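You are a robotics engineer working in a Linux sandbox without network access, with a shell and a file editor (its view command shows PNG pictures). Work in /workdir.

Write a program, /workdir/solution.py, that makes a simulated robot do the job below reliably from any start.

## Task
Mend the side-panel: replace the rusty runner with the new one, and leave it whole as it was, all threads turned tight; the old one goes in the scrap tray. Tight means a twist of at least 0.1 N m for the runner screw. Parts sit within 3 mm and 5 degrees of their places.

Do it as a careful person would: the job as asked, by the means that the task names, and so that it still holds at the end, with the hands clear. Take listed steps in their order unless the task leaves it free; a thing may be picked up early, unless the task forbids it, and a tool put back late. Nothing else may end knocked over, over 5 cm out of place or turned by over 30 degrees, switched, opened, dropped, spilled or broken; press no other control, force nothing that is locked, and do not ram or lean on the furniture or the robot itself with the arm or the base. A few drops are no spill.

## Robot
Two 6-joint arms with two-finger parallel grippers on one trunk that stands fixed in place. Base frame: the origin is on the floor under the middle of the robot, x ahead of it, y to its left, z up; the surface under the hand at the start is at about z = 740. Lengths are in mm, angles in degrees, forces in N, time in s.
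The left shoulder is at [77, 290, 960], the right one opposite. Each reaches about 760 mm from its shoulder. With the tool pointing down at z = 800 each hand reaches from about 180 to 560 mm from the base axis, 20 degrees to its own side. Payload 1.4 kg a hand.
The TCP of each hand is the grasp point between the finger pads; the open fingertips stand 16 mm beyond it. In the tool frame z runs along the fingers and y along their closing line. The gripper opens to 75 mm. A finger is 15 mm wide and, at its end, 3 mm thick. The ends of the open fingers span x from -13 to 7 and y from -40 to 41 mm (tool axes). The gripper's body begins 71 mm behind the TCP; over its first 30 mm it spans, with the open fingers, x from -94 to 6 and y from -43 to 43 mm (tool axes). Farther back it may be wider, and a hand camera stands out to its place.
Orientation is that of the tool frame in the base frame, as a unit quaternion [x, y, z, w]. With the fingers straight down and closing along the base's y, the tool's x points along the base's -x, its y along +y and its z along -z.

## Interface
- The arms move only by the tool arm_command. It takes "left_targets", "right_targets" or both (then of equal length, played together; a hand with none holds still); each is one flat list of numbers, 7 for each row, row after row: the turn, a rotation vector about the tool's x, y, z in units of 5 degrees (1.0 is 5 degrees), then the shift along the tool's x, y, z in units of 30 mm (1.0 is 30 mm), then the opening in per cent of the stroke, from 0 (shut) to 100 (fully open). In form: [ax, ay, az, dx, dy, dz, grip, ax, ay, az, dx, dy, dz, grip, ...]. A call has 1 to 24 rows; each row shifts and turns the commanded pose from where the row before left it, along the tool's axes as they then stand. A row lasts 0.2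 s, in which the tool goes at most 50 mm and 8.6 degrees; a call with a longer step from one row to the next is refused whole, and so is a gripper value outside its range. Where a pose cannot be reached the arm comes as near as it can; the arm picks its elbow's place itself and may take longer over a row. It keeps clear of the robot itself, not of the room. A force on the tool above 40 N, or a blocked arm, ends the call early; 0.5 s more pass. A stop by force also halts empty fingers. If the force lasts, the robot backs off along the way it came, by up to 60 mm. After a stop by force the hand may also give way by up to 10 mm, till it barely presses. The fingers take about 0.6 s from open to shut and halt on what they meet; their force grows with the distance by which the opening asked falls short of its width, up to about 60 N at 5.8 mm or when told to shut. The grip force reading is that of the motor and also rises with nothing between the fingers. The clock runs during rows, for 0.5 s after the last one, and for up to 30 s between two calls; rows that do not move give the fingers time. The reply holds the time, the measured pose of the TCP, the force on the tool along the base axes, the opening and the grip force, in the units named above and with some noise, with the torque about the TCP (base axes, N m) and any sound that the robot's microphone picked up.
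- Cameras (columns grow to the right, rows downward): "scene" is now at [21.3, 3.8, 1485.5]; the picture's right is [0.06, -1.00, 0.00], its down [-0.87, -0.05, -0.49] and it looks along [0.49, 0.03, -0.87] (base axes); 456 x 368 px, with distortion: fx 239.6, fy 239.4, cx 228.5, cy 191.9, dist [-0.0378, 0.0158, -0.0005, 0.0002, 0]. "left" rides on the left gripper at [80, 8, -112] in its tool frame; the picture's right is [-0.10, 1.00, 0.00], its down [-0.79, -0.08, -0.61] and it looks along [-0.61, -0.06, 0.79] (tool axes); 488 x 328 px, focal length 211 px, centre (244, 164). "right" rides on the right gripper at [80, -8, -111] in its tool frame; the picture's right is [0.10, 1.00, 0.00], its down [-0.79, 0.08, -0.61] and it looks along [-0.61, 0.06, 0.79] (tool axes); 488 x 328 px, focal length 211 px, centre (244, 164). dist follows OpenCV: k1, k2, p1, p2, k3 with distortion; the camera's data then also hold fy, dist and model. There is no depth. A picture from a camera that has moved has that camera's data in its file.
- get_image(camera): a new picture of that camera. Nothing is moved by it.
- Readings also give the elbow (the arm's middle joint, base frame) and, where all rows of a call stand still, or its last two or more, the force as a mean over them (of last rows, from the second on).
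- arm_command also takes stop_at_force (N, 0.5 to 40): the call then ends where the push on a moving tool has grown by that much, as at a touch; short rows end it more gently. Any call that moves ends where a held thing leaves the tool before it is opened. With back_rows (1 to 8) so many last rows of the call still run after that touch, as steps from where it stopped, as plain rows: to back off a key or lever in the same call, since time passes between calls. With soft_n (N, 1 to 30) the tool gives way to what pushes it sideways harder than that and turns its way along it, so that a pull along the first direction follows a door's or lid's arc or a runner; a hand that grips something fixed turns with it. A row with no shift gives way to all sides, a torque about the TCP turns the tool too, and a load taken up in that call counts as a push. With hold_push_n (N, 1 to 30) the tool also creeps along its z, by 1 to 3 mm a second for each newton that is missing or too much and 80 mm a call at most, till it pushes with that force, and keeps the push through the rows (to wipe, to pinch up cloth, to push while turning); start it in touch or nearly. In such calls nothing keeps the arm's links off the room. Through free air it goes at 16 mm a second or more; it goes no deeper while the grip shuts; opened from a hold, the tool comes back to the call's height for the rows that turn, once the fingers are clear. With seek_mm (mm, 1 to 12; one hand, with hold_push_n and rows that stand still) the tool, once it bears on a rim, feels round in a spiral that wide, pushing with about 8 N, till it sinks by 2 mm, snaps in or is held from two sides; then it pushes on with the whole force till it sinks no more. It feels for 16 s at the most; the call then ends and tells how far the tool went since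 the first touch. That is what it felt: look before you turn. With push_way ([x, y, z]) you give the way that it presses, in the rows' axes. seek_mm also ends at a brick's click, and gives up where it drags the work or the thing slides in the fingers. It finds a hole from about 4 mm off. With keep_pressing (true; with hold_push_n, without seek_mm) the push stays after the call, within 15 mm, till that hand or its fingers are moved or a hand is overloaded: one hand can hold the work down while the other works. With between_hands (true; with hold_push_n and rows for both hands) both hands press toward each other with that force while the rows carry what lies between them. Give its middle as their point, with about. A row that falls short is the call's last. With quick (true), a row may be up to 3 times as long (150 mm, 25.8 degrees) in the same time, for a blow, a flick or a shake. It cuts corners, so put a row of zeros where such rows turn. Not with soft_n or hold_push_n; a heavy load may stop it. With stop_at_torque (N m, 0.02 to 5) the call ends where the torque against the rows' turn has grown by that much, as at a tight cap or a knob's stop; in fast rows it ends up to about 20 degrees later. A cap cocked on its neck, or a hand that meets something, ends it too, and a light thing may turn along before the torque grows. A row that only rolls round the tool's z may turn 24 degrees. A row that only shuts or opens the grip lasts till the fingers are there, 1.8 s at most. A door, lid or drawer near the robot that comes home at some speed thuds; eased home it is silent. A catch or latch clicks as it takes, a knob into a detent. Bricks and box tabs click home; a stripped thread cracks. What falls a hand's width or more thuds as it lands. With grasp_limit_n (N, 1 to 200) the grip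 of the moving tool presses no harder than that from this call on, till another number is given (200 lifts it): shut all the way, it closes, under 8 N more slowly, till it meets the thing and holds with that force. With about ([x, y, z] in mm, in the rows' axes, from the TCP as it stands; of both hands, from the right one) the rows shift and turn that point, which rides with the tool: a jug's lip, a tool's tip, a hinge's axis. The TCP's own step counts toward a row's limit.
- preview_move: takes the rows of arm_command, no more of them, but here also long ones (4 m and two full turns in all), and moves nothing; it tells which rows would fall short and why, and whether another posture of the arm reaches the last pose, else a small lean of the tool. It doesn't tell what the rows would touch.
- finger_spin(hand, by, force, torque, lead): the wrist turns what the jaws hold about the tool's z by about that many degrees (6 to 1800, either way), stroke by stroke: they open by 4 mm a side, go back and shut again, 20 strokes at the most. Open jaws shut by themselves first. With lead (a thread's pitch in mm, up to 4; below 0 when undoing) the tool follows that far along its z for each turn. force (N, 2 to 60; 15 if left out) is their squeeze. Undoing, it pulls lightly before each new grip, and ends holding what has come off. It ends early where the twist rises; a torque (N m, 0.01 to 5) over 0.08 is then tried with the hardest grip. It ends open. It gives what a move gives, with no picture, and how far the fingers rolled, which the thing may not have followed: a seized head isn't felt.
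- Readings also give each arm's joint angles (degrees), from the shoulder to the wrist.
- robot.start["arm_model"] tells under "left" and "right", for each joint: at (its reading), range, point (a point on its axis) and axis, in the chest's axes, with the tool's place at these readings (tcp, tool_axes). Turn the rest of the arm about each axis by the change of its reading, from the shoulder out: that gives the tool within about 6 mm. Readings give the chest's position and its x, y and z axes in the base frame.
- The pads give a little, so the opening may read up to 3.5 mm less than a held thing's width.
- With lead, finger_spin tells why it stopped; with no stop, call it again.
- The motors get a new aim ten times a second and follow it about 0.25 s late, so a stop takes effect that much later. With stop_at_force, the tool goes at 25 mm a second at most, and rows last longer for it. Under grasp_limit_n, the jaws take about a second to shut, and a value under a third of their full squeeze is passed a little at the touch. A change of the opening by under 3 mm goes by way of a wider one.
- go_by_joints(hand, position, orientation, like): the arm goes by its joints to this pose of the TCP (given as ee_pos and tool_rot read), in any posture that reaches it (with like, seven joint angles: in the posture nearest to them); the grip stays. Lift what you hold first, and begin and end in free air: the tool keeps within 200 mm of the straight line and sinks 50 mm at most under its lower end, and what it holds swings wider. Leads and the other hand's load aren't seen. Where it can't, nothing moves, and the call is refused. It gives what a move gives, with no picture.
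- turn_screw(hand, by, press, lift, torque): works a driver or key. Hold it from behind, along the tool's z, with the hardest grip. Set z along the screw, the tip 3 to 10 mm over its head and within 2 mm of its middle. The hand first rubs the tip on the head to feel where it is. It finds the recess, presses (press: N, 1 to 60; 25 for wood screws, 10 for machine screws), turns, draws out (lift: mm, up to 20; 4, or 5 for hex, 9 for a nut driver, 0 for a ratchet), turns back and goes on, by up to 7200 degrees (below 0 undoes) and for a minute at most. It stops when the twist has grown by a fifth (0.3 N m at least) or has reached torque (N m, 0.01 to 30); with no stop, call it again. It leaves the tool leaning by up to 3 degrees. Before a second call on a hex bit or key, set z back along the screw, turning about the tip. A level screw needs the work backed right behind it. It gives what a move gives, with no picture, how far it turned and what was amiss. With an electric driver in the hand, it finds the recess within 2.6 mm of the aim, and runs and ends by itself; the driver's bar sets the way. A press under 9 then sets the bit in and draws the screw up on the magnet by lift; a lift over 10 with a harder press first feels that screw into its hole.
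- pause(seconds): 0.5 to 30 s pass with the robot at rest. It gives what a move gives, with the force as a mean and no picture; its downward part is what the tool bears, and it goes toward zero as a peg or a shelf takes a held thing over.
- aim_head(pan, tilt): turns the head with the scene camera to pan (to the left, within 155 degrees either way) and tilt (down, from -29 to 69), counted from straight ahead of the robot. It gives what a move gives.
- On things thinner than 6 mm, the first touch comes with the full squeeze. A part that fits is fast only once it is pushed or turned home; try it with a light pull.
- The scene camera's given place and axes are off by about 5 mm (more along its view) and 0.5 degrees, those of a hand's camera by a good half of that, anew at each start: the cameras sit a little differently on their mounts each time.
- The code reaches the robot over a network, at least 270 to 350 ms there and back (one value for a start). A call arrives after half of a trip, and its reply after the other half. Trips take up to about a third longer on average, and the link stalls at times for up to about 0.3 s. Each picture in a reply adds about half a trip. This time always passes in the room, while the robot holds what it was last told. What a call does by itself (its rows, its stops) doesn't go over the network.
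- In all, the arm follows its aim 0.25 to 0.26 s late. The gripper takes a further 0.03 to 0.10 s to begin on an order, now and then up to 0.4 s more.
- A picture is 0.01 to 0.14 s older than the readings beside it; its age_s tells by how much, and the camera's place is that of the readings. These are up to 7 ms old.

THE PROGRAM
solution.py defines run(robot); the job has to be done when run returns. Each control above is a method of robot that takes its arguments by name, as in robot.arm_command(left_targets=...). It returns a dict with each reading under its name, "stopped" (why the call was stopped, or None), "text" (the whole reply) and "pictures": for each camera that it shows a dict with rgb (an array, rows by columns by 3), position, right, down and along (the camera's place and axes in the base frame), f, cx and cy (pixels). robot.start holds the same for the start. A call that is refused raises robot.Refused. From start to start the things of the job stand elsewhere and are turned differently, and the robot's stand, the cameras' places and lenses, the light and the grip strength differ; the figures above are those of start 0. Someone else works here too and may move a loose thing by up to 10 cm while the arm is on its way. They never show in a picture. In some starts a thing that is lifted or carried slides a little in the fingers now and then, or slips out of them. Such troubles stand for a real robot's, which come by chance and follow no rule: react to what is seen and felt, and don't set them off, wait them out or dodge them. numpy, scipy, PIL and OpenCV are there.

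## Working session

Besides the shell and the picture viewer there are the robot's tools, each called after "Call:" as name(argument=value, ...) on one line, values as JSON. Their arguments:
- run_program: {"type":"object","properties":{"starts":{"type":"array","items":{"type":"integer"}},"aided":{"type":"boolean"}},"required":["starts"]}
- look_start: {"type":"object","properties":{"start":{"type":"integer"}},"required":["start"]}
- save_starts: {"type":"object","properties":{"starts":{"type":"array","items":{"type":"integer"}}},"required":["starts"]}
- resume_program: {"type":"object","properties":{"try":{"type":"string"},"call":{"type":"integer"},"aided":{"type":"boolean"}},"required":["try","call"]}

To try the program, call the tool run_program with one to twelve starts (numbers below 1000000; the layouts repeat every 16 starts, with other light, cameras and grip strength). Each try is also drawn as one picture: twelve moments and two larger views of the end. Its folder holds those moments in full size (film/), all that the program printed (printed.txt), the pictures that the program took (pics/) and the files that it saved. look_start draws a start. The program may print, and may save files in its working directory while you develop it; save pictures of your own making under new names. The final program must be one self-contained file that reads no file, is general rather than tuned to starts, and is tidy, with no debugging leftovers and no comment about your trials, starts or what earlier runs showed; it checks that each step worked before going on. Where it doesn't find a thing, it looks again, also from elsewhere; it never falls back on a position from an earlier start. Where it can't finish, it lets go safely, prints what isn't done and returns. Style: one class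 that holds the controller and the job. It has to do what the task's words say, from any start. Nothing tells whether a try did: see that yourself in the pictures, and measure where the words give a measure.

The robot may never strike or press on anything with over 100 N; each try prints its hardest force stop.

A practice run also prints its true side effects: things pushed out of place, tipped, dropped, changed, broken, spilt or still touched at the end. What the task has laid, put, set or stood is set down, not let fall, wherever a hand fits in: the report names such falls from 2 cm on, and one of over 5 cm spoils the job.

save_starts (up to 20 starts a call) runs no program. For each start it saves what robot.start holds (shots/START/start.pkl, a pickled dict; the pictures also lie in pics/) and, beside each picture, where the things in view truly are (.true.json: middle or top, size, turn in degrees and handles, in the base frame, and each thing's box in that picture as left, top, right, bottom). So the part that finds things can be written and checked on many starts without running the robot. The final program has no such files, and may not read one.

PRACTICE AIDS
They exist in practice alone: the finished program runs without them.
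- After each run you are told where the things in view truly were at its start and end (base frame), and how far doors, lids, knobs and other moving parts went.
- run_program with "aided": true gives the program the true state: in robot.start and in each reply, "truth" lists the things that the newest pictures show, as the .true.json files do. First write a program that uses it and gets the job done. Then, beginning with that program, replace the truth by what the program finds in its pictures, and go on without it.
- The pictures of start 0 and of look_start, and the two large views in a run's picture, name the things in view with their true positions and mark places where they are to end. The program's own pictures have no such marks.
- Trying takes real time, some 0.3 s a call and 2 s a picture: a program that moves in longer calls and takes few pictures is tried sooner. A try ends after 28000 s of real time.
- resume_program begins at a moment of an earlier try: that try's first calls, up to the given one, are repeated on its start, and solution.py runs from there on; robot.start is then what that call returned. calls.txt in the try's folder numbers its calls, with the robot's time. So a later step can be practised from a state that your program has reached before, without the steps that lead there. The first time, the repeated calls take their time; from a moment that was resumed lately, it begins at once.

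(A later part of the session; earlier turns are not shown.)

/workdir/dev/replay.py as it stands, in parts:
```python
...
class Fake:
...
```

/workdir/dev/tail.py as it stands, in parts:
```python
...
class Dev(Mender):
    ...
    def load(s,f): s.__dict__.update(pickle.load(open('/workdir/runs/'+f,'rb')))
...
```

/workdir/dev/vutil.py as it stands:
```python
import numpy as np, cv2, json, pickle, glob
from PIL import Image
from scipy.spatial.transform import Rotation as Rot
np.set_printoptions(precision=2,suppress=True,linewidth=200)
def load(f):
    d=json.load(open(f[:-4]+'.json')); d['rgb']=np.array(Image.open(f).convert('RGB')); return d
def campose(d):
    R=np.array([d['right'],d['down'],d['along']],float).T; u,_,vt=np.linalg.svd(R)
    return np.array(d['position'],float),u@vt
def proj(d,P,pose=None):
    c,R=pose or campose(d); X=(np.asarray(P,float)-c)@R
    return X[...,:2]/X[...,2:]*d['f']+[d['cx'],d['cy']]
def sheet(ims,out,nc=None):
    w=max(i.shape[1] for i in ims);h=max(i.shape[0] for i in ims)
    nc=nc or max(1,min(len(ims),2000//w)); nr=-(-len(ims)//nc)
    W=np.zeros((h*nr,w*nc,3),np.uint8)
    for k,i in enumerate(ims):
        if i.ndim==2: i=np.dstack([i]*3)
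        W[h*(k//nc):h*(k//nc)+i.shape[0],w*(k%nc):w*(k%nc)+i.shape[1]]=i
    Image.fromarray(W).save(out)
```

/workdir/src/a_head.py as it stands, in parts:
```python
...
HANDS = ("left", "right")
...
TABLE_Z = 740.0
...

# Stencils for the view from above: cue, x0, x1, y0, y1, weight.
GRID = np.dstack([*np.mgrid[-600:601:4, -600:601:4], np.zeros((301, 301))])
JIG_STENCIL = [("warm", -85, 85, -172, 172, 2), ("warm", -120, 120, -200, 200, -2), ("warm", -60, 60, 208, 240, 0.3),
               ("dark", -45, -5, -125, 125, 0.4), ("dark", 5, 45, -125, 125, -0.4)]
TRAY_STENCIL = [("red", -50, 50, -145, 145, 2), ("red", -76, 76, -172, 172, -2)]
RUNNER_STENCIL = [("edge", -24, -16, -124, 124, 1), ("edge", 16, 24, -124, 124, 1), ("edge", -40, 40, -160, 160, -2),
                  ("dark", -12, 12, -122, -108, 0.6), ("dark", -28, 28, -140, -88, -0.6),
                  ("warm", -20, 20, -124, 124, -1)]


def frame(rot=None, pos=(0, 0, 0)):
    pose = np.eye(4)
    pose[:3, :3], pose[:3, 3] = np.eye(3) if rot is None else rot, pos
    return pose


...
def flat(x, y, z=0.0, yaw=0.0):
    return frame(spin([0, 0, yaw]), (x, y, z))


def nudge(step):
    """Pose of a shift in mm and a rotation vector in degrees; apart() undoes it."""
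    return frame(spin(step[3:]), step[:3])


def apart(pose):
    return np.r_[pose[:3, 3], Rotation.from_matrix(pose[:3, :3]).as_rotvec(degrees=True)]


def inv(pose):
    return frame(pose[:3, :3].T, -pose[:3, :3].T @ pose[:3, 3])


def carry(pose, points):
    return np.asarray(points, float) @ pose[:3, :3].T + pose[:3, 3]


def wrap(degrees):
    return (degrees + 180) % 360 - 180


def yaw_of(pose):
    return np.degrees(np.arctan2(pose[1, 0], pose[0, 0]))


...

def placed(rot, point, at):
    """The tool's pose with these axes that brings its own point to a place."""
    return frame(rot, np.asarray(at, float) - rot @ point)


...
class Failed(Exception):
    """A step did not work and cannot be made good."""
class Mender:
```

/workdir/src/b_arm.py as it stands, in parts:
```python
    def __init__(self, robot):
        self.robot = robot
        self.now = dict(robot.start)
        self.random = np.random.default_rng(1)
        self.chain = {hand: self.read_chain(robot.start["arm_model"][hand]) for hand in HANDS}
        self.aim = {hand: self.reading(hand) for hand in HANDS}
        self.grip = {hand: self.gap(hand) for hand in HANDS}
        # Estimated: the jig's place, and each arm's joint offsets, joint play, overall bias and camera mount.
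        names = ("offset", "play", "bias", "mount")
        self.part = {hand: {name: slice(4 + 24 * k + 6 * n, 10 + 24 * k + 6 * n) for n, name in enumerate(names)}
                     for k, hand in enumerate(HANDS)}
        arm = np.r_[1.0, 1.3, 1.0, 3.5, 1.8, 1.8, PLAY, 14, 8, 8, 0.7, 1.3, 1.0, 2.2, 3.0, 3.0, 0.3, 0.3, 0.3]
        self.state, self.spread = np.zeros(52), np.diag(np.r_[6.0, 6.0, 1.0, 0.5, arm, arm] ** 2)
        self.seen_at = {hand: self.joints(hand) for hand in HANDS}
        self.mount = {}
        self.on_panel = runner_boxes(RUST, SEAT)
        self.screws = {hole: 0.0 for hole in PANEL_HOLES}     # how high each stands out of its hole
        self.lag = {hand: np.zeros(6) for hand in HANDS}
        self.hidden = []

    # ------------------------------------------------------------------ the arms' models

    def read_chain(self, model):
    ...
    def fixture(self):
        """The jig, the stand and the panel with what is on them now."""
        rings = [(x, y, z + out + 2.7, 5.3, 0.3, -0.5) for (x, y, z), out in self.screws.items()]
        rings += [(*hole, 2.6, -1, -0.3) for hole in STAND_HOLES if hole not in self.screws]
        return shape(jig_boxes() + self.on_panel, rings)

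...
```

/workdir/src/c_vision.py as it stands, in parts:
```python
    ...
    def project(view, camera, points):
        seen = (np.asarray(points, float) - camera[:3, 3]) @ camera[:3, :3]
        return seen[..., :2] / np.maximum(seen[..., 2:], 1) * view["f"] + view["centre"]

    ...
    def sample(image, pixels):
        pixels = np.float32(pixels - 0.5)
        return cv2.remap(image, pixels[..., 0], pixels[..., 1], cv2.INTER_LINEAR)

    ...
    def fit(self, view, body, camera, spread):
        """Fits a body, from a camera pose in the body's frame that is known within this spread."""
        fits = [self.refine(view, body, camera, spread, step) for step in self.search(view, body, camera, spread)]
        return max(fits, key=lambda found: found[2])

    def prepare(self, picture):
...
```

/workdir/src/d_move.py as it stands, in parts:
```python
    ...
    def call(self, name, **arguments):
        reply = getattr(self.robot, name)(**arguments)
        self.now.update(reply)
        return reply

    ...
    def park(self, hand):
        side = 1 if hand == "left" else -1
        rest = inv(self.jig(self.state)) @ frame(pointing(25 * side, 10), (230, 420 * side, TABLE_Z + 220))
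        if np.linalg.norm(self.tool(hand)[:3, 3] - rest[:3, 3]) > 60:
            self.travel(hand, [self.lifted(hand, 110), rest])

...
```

View /workdir/view/a.png

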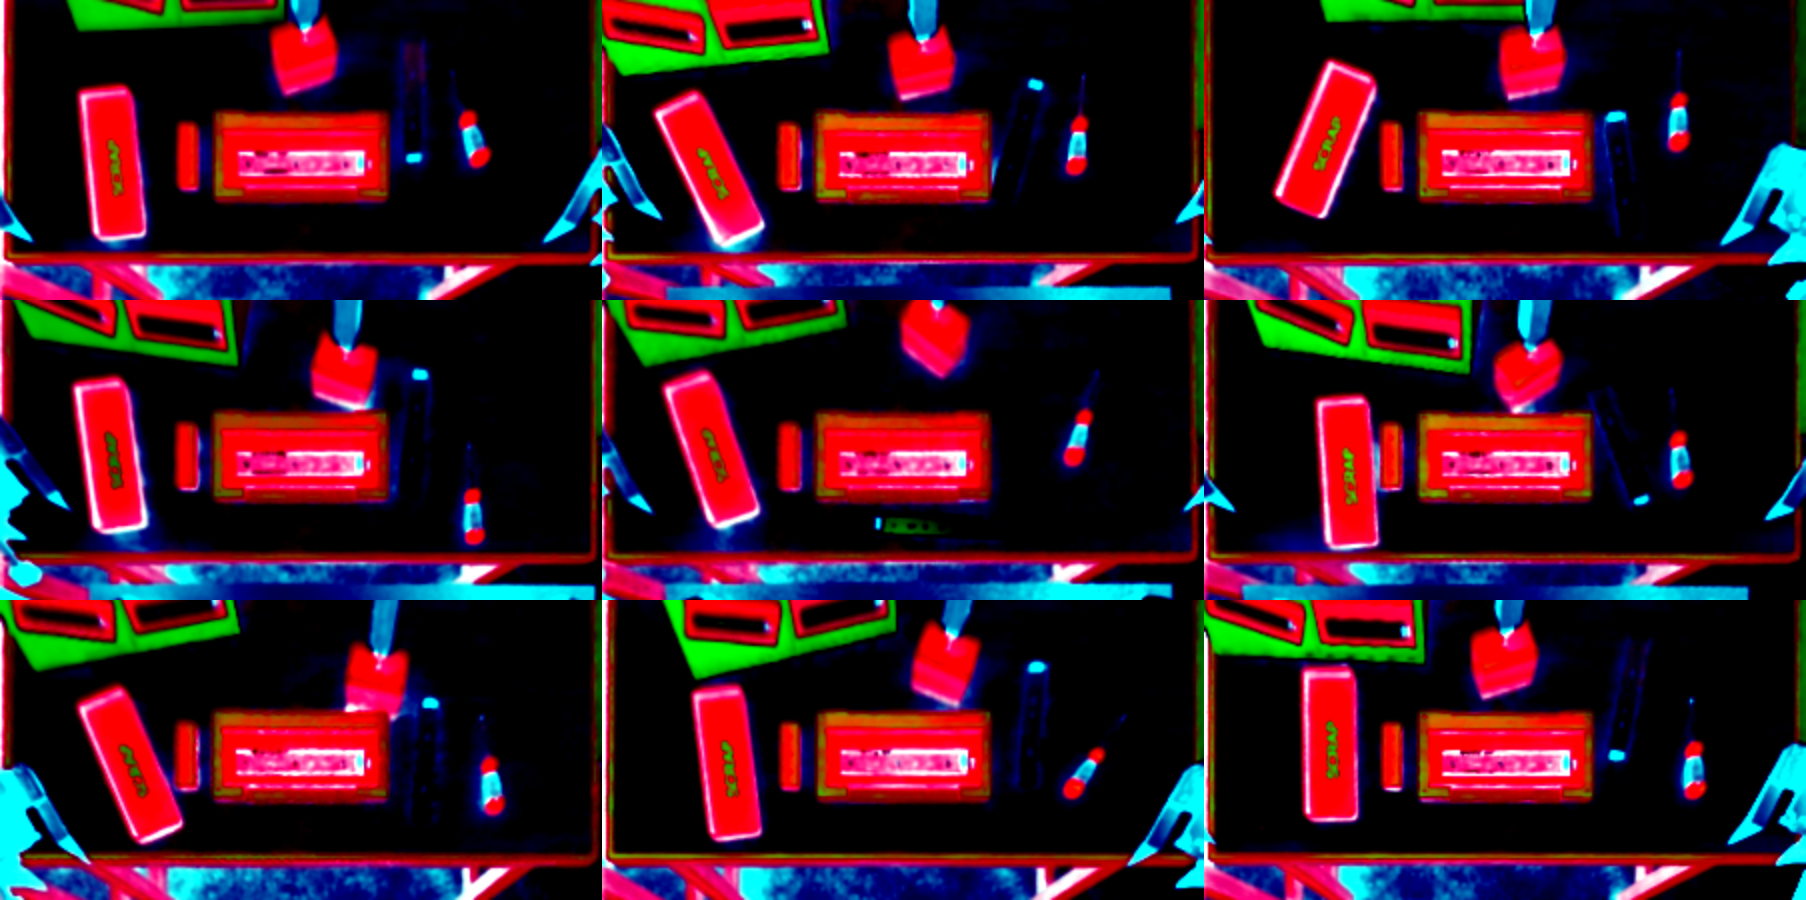

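```bash
cd /workdir; cat > src/e_find.py <<'E'

    # ------------------------------------------------------------------ finding things

    def top_view(self, view, camera, height, yaw):
        """Cues from 0 to 1 on a level plane, in axes turned by yaw: rows run along x and columns along y."""
        pixels = self.project(view, inv(flat(0, 0, height, yaw)) @ camera, GRID)
        colour = np.log(np.float32(self.sample(view["rgb"], pixels)) + 25)
        table = np.median(colour[70:-70:3, 70:-70:3], axis=(0, 1))
        red, green, blue = np.moveaxis(colour - table, 2, 0)
        light = cv2.GaussianBlur((red + green + blue) / 3, (0, 0), 0.6)
        across, along = np.abs(np.gradient(light))
        edge = np.maximum(across - along, 0)
        cues = {"warm": (red - blue) / 0.4, "red": (2 * red - 3 * green + blue) / 0.5 - 0.4, "dark": -light / 0.6,
                "blue": (blue - red) / 0.5 - 1, "edge": edge / (edge + 0.04)}
        return {name: np.float32(np.clip(cue, 0, 1)) for name, cue in cues.items()}

    def spot(self, view, camera, height, stencil, allowed, turn):
        """The level pose at which a stencil matches best, of those with their middle allowed, and its score."""
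        axis, kernels, best = np.arange(-248, 249, 4), {}, (None, -1)
        for cue, x0, x1, y0, y1, weight in stencil:
            patch = np.outer((axis >= x0) & (axis <= x1), (axis >= y0) & (axis <= y1))
            kernels[cue] = kernels.get(cue, 0) + np.float32(patch * weight / patch.sum())
        for yaw in range(0, turn, 4):
            cues, places = self.top_view(view, camera, height, yaw), carry(flat(0, 0, 0, yaw), GRID)
            score = sum(cv2.filter2D(cues[cue], -1, kernel) for cue, kernel in kernels.items())
            score *= self.sample(np.float32(allowed), (places[..., 1::-1] - GRID[0, 0, :2]) / 4 + 0.5)
            at = np.unravel_index(score.argmax(), score.shape)
            if score[at] > best[1]:
                best = flat(*places[at], yaw), score[at]
        return best

    def table_top(self, view, camera):
        """The part of the grid that lies on the table: the plain ground round the jig, with its gaps filled."""
        cues = self.top_view(view, camera, 0, 0)
        labels = cv2.connectedComponents(np.uint8((cues["warm"] < 0.2) & (cues["dark"] < 0.6)), connectivity=4)[1]
        ground = labels == 1 + np.bincount(labels[115:-115, 90:-90].ravel())[1:].argmax()
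        table = cv2.fillConvexPoly(np.zeros(ground.shape, np.uint8), cv2.convexHull(cv2.findNonZero(np.uint8(ground))), 1)
        return cv2.erode(table, np.ones((9, 9))) > 0

    def scene(self, attempt=0):
        """A picture from the head with the arms out of the way; further attempts look from a little aside."""
        for hand in HANDS:
            self.park(hand)
        if attempt:
            pan, tilt = self.head
            self.call("aim_head", pan=pan + 12 * (-1) ** attempt, tilt=min(tilt, 64))
        return self.prepare(self.call("get_image", camera="scene")["pictures"]["scene"])

    def find_jig(self, view):
        """The scene camera's pose in the jig's frame, or None."""
        camera = inv(flat(450, 0, TABLE_Z)) @ view["given"]
        pose, score = self.spot(view, camera, 20, JIG_STENCIL, np.linalg.norm(GRID, axis=2) < 350, 360)
        if score < 0.6:
            return None
        step, _, good, shown = self.fit(view, self.fixture(), inv(pose) @ camera, spread_of(6, 6, 3, 0.3, 0.3, 2))
        return nudge(step) @ inv(pose) @ camera if good > 0.4 * shown else None

    def survey(self):
        """Finds the jig, and the electric driver that stands tall beside it."""
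        for attempt in range(3):
            view = self.scene(attempt)
            camera = self.find_jig(view)
            if camera is not None:
                jig = view["given"] @ inv(camera)
                self.state[:4] = jig[0, 3], jig[1, 3], 0, yaw_of(jig)
                self.from_base = inv(jig)
                driver, score = self.spot(view, camera, 172, DRIVER_STENCIL, self.table_top(view, camera), 1)
                self.driver = driver[:2, 3] if score > 0.2 else None
                return
        raise Failed("the panel's jig was not found")

    def find(self, name, height, stencil, turn, least):
        """The level pose of a loose thing, as the head sees it now."""
        for attempt in range(3):
            view = self.scene(attempt)
            camera = self.from_base @ view["given"]
            pose, score = self.spot(view, camera, height, stencil, self.table_top(view, camera), turn)
            if score > least:
                return pose
        raise Failed(f"the {name} was not found")
E
python3 - <<'E'
p='/workdir/src/a_head.py'; s=open(p).read()
s=s.replace('''                  ("warm", -20, 20, -124, 124, -1)]
''','''                  ("dark", -16, 16, -100, 124, -0.5), ("warm", -20, 20, -124, 124, -1)]
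DRIVER_STENCIL = [("blue", -28, 28, -16, 16, 1.5), ("blue", -60, 60, -60, 60, -1.5)]
''',1)
s=s.replace('''def placed(''','''def spread_of(*deviations):
    return np.diag(np.square(deviations, dtype=float))


def placed(''',1)
open(p,'w').write(s)
p='/workdir/src/b_arm.py'; s=open(p).read()
s=s.replace('''        self.hidden = []
''','''        self.hidden = []
        self.head = self.now["head pan, tilt"]
        self.from_base = self.driver = None
''')
open(p,'w').write(s)
E
cat > dev/find1.py <<'E'
import sys; sys.path.insert(0,'/workdir/dev')
from replay import *
def cases():
    if len(sys.argv)==1:
      for r in sorted(glob.glob('/workdir/runs/015_start*')):
        log=pickle.load(open(r+'/log.pkl','rb')); T={t['name']:t for n,x in log for t in x.get('truth') or [] if 'centre' in t}
        yield r[-2:],log[0][1],[x['pictures']['scene'] for n,x in log if 'scene' in (x.get('pictures') or {})][1],T
    else:
      for k in range(16):
        s=pickle.load(open(f'/workdir/shots/{k}/start.pkl','rb'))
        yield k,s,s['pictures']['scene'],{t['name']:t for t in json.load(open(f'/workdir/shots/{k}/pics/000_scene.true.json'))['things'] if 'centre' in t}
if __name__=='__main__':
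  ims=[]
  for k,s,pic,T in cases():
    m=Mender(Fake(s)); v=m.prepare(pic); t=time.time(); cam=m.find_jig(v); p=np.array(T['oak side-panel']['centre'][:2])
    if cam is None: print(k,'no jig'); continue
    out=[k,(apart(v['given']@inv(cam))-[*p,740,0,0,0])[[0,1,5]].round(1)]; tb=m.table_top(v,cam)
    for name,H,S,turn in(('scrap tray',18,TRAY_STENCIL,180),('runner',6,RUNNER_STENCIL,360),('electric cross screwdriver',172,DRIVER_STENCIL,1)):
        R,sc=m.spot(v,cam,H,S,tb,turn); t_=T.get(name)
        out+=[name[:3],'%.2f'%sc]+([(R[:2,3]-(t_['centre'][:2]-p)).round(),round(wrap(yaw_of(R)-90-t_['yaw']))] if t_ else [])
        if name=='runner':
            far=np.linalg.norm(GRID-R[:3,3],axis=2)>40; R2,s2=m.spot(v,cam,H,S,tb&far,turn); out+=['next %.2f'%s2]
    print(*out,tb.sum(),'%.1fs'%(time.time()-t),flush=True)
E
python3 dev/find1.py > /tmp/a.txt & python3 dev/find1.py s > /tmp/b.txt; wait; cat /tmp/a.txt /tmp/b.txt
```

```text
18 [-9.  -1.4  0.2] scr 0.72 [ 2. -2.] 0 run 0.58 [166. 350.] 94 next 0.53 ele 1.02 [-29.  -1.] -20 54431 9.7s
20 [-1.4  3.5 -0.2] scr 0.73 [0. 1.] 0 run 0.82 [-1.  1.] -1 next 0.59 ele 1.04 [-19.  -5.] -15 54638 9.6s
22 [-1.8 15.1 -0.6] scr 0.65 [1. 1.] 0 run 0.75 [ 153. -360.] 175 next 0.75 ele 1.03 [28. -8.] -14 54705 9.1s
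23 [ 7.4 -1.9 -0.1] scr 0.67 [ 0. -2.] 2 run 0.77 [3. 2.] -1 next 0.57 ele 1.06 [-19.   2.] 18 62491 9.1s
24 [-5.8  2.3 -0.5] scr 0.72 [ 1. -1.] -1 run 0.89 [0. 4.] -1 next 0.72 ele 1.02 [24.  3.] 38 54879 9.2s
25 [-1.9 -0.4 -0.2] scr 0.73 [ 1. -2.] 2 run 0.74 [-2.  0.] 1 next 0.57 ele 1.03 [20. -7.] -35 54834 10.6s
26 [-8.3 -2.1  0.2] scr 0.71 [1. 2.] -1 run 0.66 [250. 475.] -74 next 0.64 ele 1.03 [-30.   6.] 9 54116 10.4s
29 [ 1.7 -3.6  0.3] scr 0.73 [ 2. -2.] -1 run 0.62 [-1.  3.] -2 next 0.59 ele 1.00 [-36.   9.] 22 53975 10.7s
30 [-6.1 -5.3  0.2] scr 0.72 [-0. -2.] 1 run 0.64 [-2. -2.] 1 next 0.45 ele 1.04 [24. -8.] -19 54747 10.7s
31 [ 7.4 -1.  -0.1] scr 0.74 [-1. -2.] 2 run 0.75 [-1. -0.] 0 next 0.49 ele 1.01 [25. -8.] -32 54246 10.3s
0 [ 3.5 -1.5  0.1] scr 0.64 [-0.  8.] 4 run 0.63 [-507.  356.] 98 next 0.60 ele 1.07 [-27.   5.] 21 82523 9.5s
1 [-3.3  2.2  0.2] scr 0.36 [-10.  -6.] -3 run 0.77 [-595. -107.] 94 next 0.72 ele 1.01 [20. -5.] -6 88793 9.9s
2 [ 0.4 18.3  0.4] scr 0.71 [6. 3.] 0 run 0.69 [395. 519.] 58 next 0.66 ele 1.06 [-29.  -5.] -20 58025 10.0s
3 [-2.2 -4.3  0.4] scr 0.46 [-4. 10.] 5 run 0.88 [-541.   73.] 90 next 0.79 ele 1.06 [-33.   3.] -14 88194 9.5s
4 [ 0.2 -1.3 -0.1] scr 0.74 [4. 3.] 0 run 0.60 [-355.  684.] -105 next 0.58 ele 1.07 [-27.  -5.] -15 84355 9.8s
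5 no jig
6 [ 1.1 -0.1 -0.3] scr 0.49 [-1. 20.] 12 run 0.80 [-572.  -64.] -97 next 0.77 ele 1.05 [24. -8.] -14 89545 10.5s
7 [ 3.3 -2.4  0.3] scr 0.69 [-1.  1.] 2 run 0.61 [379. 641.] -153 next 0.58 ele 0.73 [45.  6.] 18 84234 10.5s
8 [ 6.8 -0.7  0.6] scr 0.42 [-4. -1.] 3 run 0.75 [0. 4.] -1 next 0.67 ele 0.90 [52. -1.] 38 73579 10.4s
9 [4.3 9.8 0.1] scr 0.69 [-3.  2.] 2 run 0.78 [-2.  0.] 1 next 0.70 ele 1.02 [24. -7.] -35 83595 10.5s
10 [ 3.3 -1.   0.1] scr 0.42 [ -7. -16.] -5 run 0.67 [248. 503.] -74 next 0.60 ele 1.07 [34. -6.] 9 89014 10.6s
11 no jig
12 no jig
13 no jig
14 [3.2 4.1 0.1] scr 0.54 [-4.  6.] 1 run 0.69 [-584.  843.] 9 next 0.66 ele 1.03 [28. -8.] -19 89574 10.3s
15 [-7.5  6.  -0.2] scr 0.61 [-4.  9.] 6 run 0.62 [-305.  759.] 52 next 0.57 ele 1.04 [29. -8.] -32 84099 10.3s
```

```bash
cd /workdir; python3 - <<'E'
p='/workdir/src/a_head.py'; s=open(p).read()
a=s.index('# Stencils'); b=s.index('def frame(')
s=s[:a]+'''# Stencils for the view from above. Each part is a sum of (cue, x0, x1, y0, y1, weight); the parts multiply.
GRID = np.dstack([*np.mgrid[-600:601:4, -600:601:4], np.zeros((301, 301))])
JIG_STENCIL = [[("warm", -85, 85, -172, 172, 2), ("warm", -120, 120, -200, 200, -2), ("warm", -60, 60, 208, 240, 0.3),
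                ("dark", -45, -5, -125, 125, 0.4), ("dark", 5, 45, -125, 125, -0.4)]]
TRAY_STENCIL = [[("red", -50, 50, -145, 145, 2), ("red", -76, 76, -172, 172, -2)]]
DRIVER_STENCIL = [[("blue", -64, 64, -20, 20, 1.5), ("blue", -96, 96, -60, 60, -1.5)]]
RUNNER_STENCIL = [[("edge", -24, -16, -124, 124, 1.5), ("edge", 16, 24, -124, 124, 1.5), ("edge", -40, 40, -160, 160, -3),
                   ("dark", -16, 16, -100, 124, -0.5), ("warm", -16, 16, -124, 124, -1)],
                  [("dark", -12, 12, -122, -110, 1.5), ("dark", -32, 32, -148, -84, -1.5),
                   ("light", -60, 60, -170, -130, -1)]]


'''+s[b:]
open(p,'w').write(s)
p='/workdir/src/e_find.py'; s=open(p).read()
s=s.replace('''"blue": (blue - red) / 0.5 - 1, "edge"''','''"light": light / 0.3 - 1, "blue": (blue - red) / 0.5 - 1, "edge"''')
s=s.replace('''        axis, kernels, best = np.arange(-248, 249, 4), {}, (None, -1)
        for cue, x0, x1, y0, y1, weight in stencil:
            patch = np.outer((axis >= x0) & (axis <= x1), (axis >= y0) & (axis <= y1))
            kernels[cue] = kernels.get(cue, 0) + np.float32(patch * weight / patch.sum())
''','''        axis, parts, best = np.arange(-248, 249, 4), [{} for _ in stencil], (None, -1)
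        for kernels, terms in zip(parts, stencil):
            for cue, x0, x1, y0, y1, weight in terms:
                patch = np.outer((axis >= x0) & (axis <= x1), (axis >= y0) & (axis <= y1))
                kernels[cue] = kernels.get(cue, 0) + np.float32(patch * weight / patch.sum())
''')
s=s.replace('''            score = sum(cv2.filter2D(cues[cue], -1, kernel) for cue, kernel in kernels.items())
            score *= self.sample(np.float32(allowed), (places[..., 1::-1] - GRID[0, 0, :2]) / 4 + 0.5)
''','''            score = self.sample(np.float32(allowed), (places[..., 1::-1] - GRID[0, 0, :2]) / 4 + 0.5)
            for kernels in parts:
                score *= np.maximum(sum(cv2.filter2D(cues[cue], -1, kernel) for cue, kernel in kernels.items()), 0)
''')
s=s.replace('''        return cv2.erode(table, np.ones((9, 9))) > 0
''','''        shoulders = carry(camera @ inv(view["given"]), [self.chain[hand]["point"][0] for hand in HANDS])
        near = np.linalg.norm(GRID[..., None, :2] - shoulders[:, :2], axis=3).min(2) < 720
        return (cv2.erode(table, np.ones((9, 9))) > 0) & near
''').replace("that lies on the table: the plain ground round the jig, with its gaps filled.","that is near and on the table: the plain ground round the jig, with its gaps filled.")
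open(p,'w').write(s)
E
python3 dev/find1.py > /tmp/a.txt & python3 dev/find1.py s > /tmp/b.txt; wait; cat /tmp/a.txt /tmp/b.txt
```

```text
18 [-9.  -1.4  0.2] scr 0.72 [ 2. -2.] 0 run 0.33 [  -5. -370.] 2 next 0.33 ele 0.86 [ 3. -1.] -20 32613 12.3s
20 [-1.4  3.5 -0.2] scr 0.73 [0. 1.] 0 run 0.71 [-1.  1.] -1 next 0.45 ele 0.87 [ 5. -1.] -15 36162 12.7s
22 [-1.8 15.1 -0.6] scr 0.65 [1. 1.] 0 run 0.60 [ 1. -0.] -1 next 0.46 ele 0.87 [ 8. -8.] -14 32173 13.0s
23 [ 7.4 -1.9 -0.1] scr 0.67 [ 0. -2.] 2 run 0.65 [-1.  2.] -1 next 0.46 ele 0.84 [ 5. -2.] 18 43039 13.3s
24 [-5.8  2.3 -0.5] scr 0.72 [ 1. -1.] -1 run 0.87 [0. 0.] -1 next 0.71 ele 0.83 [ 4. -1.] 38 36565 12.2s
25 [-1.9 -0.4 -0.2] scr 0.73 [ 1. -2.] 2 run 0.59 [-2.  0.] 1 next 0.32 ele 0.80 [ 4. -3.] -35 35937 12.7s
26 [-8.3 -2.1  0.2] scr 0.71 [1. 2.] -1 run 0.44 [-3.  2.] -2 next 0.23 ele 0.83 [ 2. -2.] 9 28356 12.5s
29 [ 1.7 -3.6  0.3] scr 0.73 [ 2. -2.] -1 run 0.45 [-1.  3.] -2 next 0.35 ele 0.78 [0. 1.] 22 27314 12.3s
30 [-6.1 -5.3  0.2] scr 0.72 [-0. -2.] 1 run 0.45 [-2. -2.] 1 next 0.30 ele 0.92 [ 4. -4.] -19 32518 12.4s
31 [ 7.4 -1.  -0.1] scr 0.74 [-1. -2.] 2 run 0.62 [-1. -0.] 0 next 0.35 ele 0.81 [ 5. -4.] -32 34371 12.1s
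0 [ 3.5 -1.5  0.1] scr 0.64 [-0.  8.] 4 run 0.38 [-508.  360.] 98 next 0.38 ele 0.92 [5. 1.] 21 61007 12.2s
1 [-3.3  2.2  0.2] scr 0.36 [-10.  -6.] -3 run 0.54 [-502. -252.] -174 next 0.43 ele 0.80 [ 8. -5.] -6 67819 10.6s
2 [ 0.4 18.3  0.4] scr 0.71 [6. 3.] 0 run 0.40 [-117. -374.] 2 next 0.38 ele 0.96 [ 7. -5.] -20 32982 12.7s
3 [-2.2 -4.3  0.4] scr 0.46 [-4. 10.] 5 run 0.36 [-312.  731.] -114 next 0.34 ele 0.67 [-1.  3.] -14 67376 13.1s
4 [ 0.2 -1.3 -0.1] scr 0.74 [4. 3.] 0 run 0.36 [-353.  688.] -105 next 0.29 ele 0.95 [ 5. -5.] -15 63263 13.0s
5 no jig
6 [ 1.1 -0.1 -0.3] scr 0.49 [-1. 20.] 12 run 0.44 [-239. -318.] -65 next 0.29 ele 0.84 [ 0. -4.] -14 64758 13.0s
7 [ 3.3 -2.4  0.3] scr 0.69 [-1.  1.] 2 run 0.35 [-373.  634.] -109 next 0.24 ele 0.42 [9. 2.] 18 64936 12.4s
8 [ 6.8 -0.7  0.6] scr 0.42 [-4. -1.] 3 run 0.60 [0. 0.] -1 next 0.37 ele 0.41 [24. -1.] 38 55813 12.6s
9 [4.3 9.8 0.1] scr 0.69 [-3.  2.] 2 run 0.66 [-2.  0.] 1 next 0.42 ele 0.82 [ 8. -7.] -35 64083 12.7s
10 [ 3.3 -1.   0.1] scr 0.42 [ -7. -16.] -5 run 0.31 [-355.  644.] -118 next 0.28 ele 0.51 [18. -6.] 9 60134 11.7s
11 no jig
12 no jig
13 no jig
14 [3.2 4.1 0.1] scr 0.54 [-4.  6.] 1 run 0.49 [-580.  846.] 9 next 0.47 ele 0.91 [ 8. -4.] -19 64115 12.0s
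15 [-7.5  6.  -0.2] scr 0.61 [-4.  9.] 6 run 0.40 [-308.  757.] 52 next 0.33 ele 0.88 [ 5. -4.] -32 62975 12.2s
```

```bash
cd /workdir; cat > dev/find2.py <<'E'
import sys; sys.path.insert(0,'/workdir/dev')
from find1 import *
ims=[]
for k,s,pic,T in list(cases())[:6]:
    m=Mender(Fake(s)); v=m.prepare(pic); cam=m.find_jig(v); tb=m.table_top(v,cam); p=np.array(T['oak side-panel']['centre'][:2])
    px=m.project(v,cam,GRID+[0,0,6]); im=m.sample(v['rgb'],px); im[~tb]=im[~tb]*.6; im=cv2.resize(im,None,fx=3,fy=3,interpolation=cv2.INTER_CUBIC)
    far=np.linalg.norm(GRID[...,:2]-(T['runner']['centre'][:2]-p),axis=2)>40
    for al,c in((tb&far,(255,0,255)),(tb&~far,(0,255,0))):
        R,sc=m.spot(v,cam,6,RUNNER_STENCIL,al,360); q=(carry(R,[(-30,-135,0),(30,-135,0),(30,135,0),(-30,135,0)])[:,1::-1]+602)*.75
        cv2.polylines(im,[np.int32(q)],True,c,1); cv2.circle(im,tuple(np.int32(q[0])),4,c); print(k,round(sc,2),end=' ')
    ims.append(im[230:690][::-1,::-1])
sheet(ims,'/workdir/view/a.png',2)
E
python3 dev/find2.py
```

```text
18 0.33 18 0.33 20 0.45 20 0.71 22 0.46 22 0.6 23 0.46 23 0.65 24 0.71 24 0.87 25 0.32 25 0.59 
```

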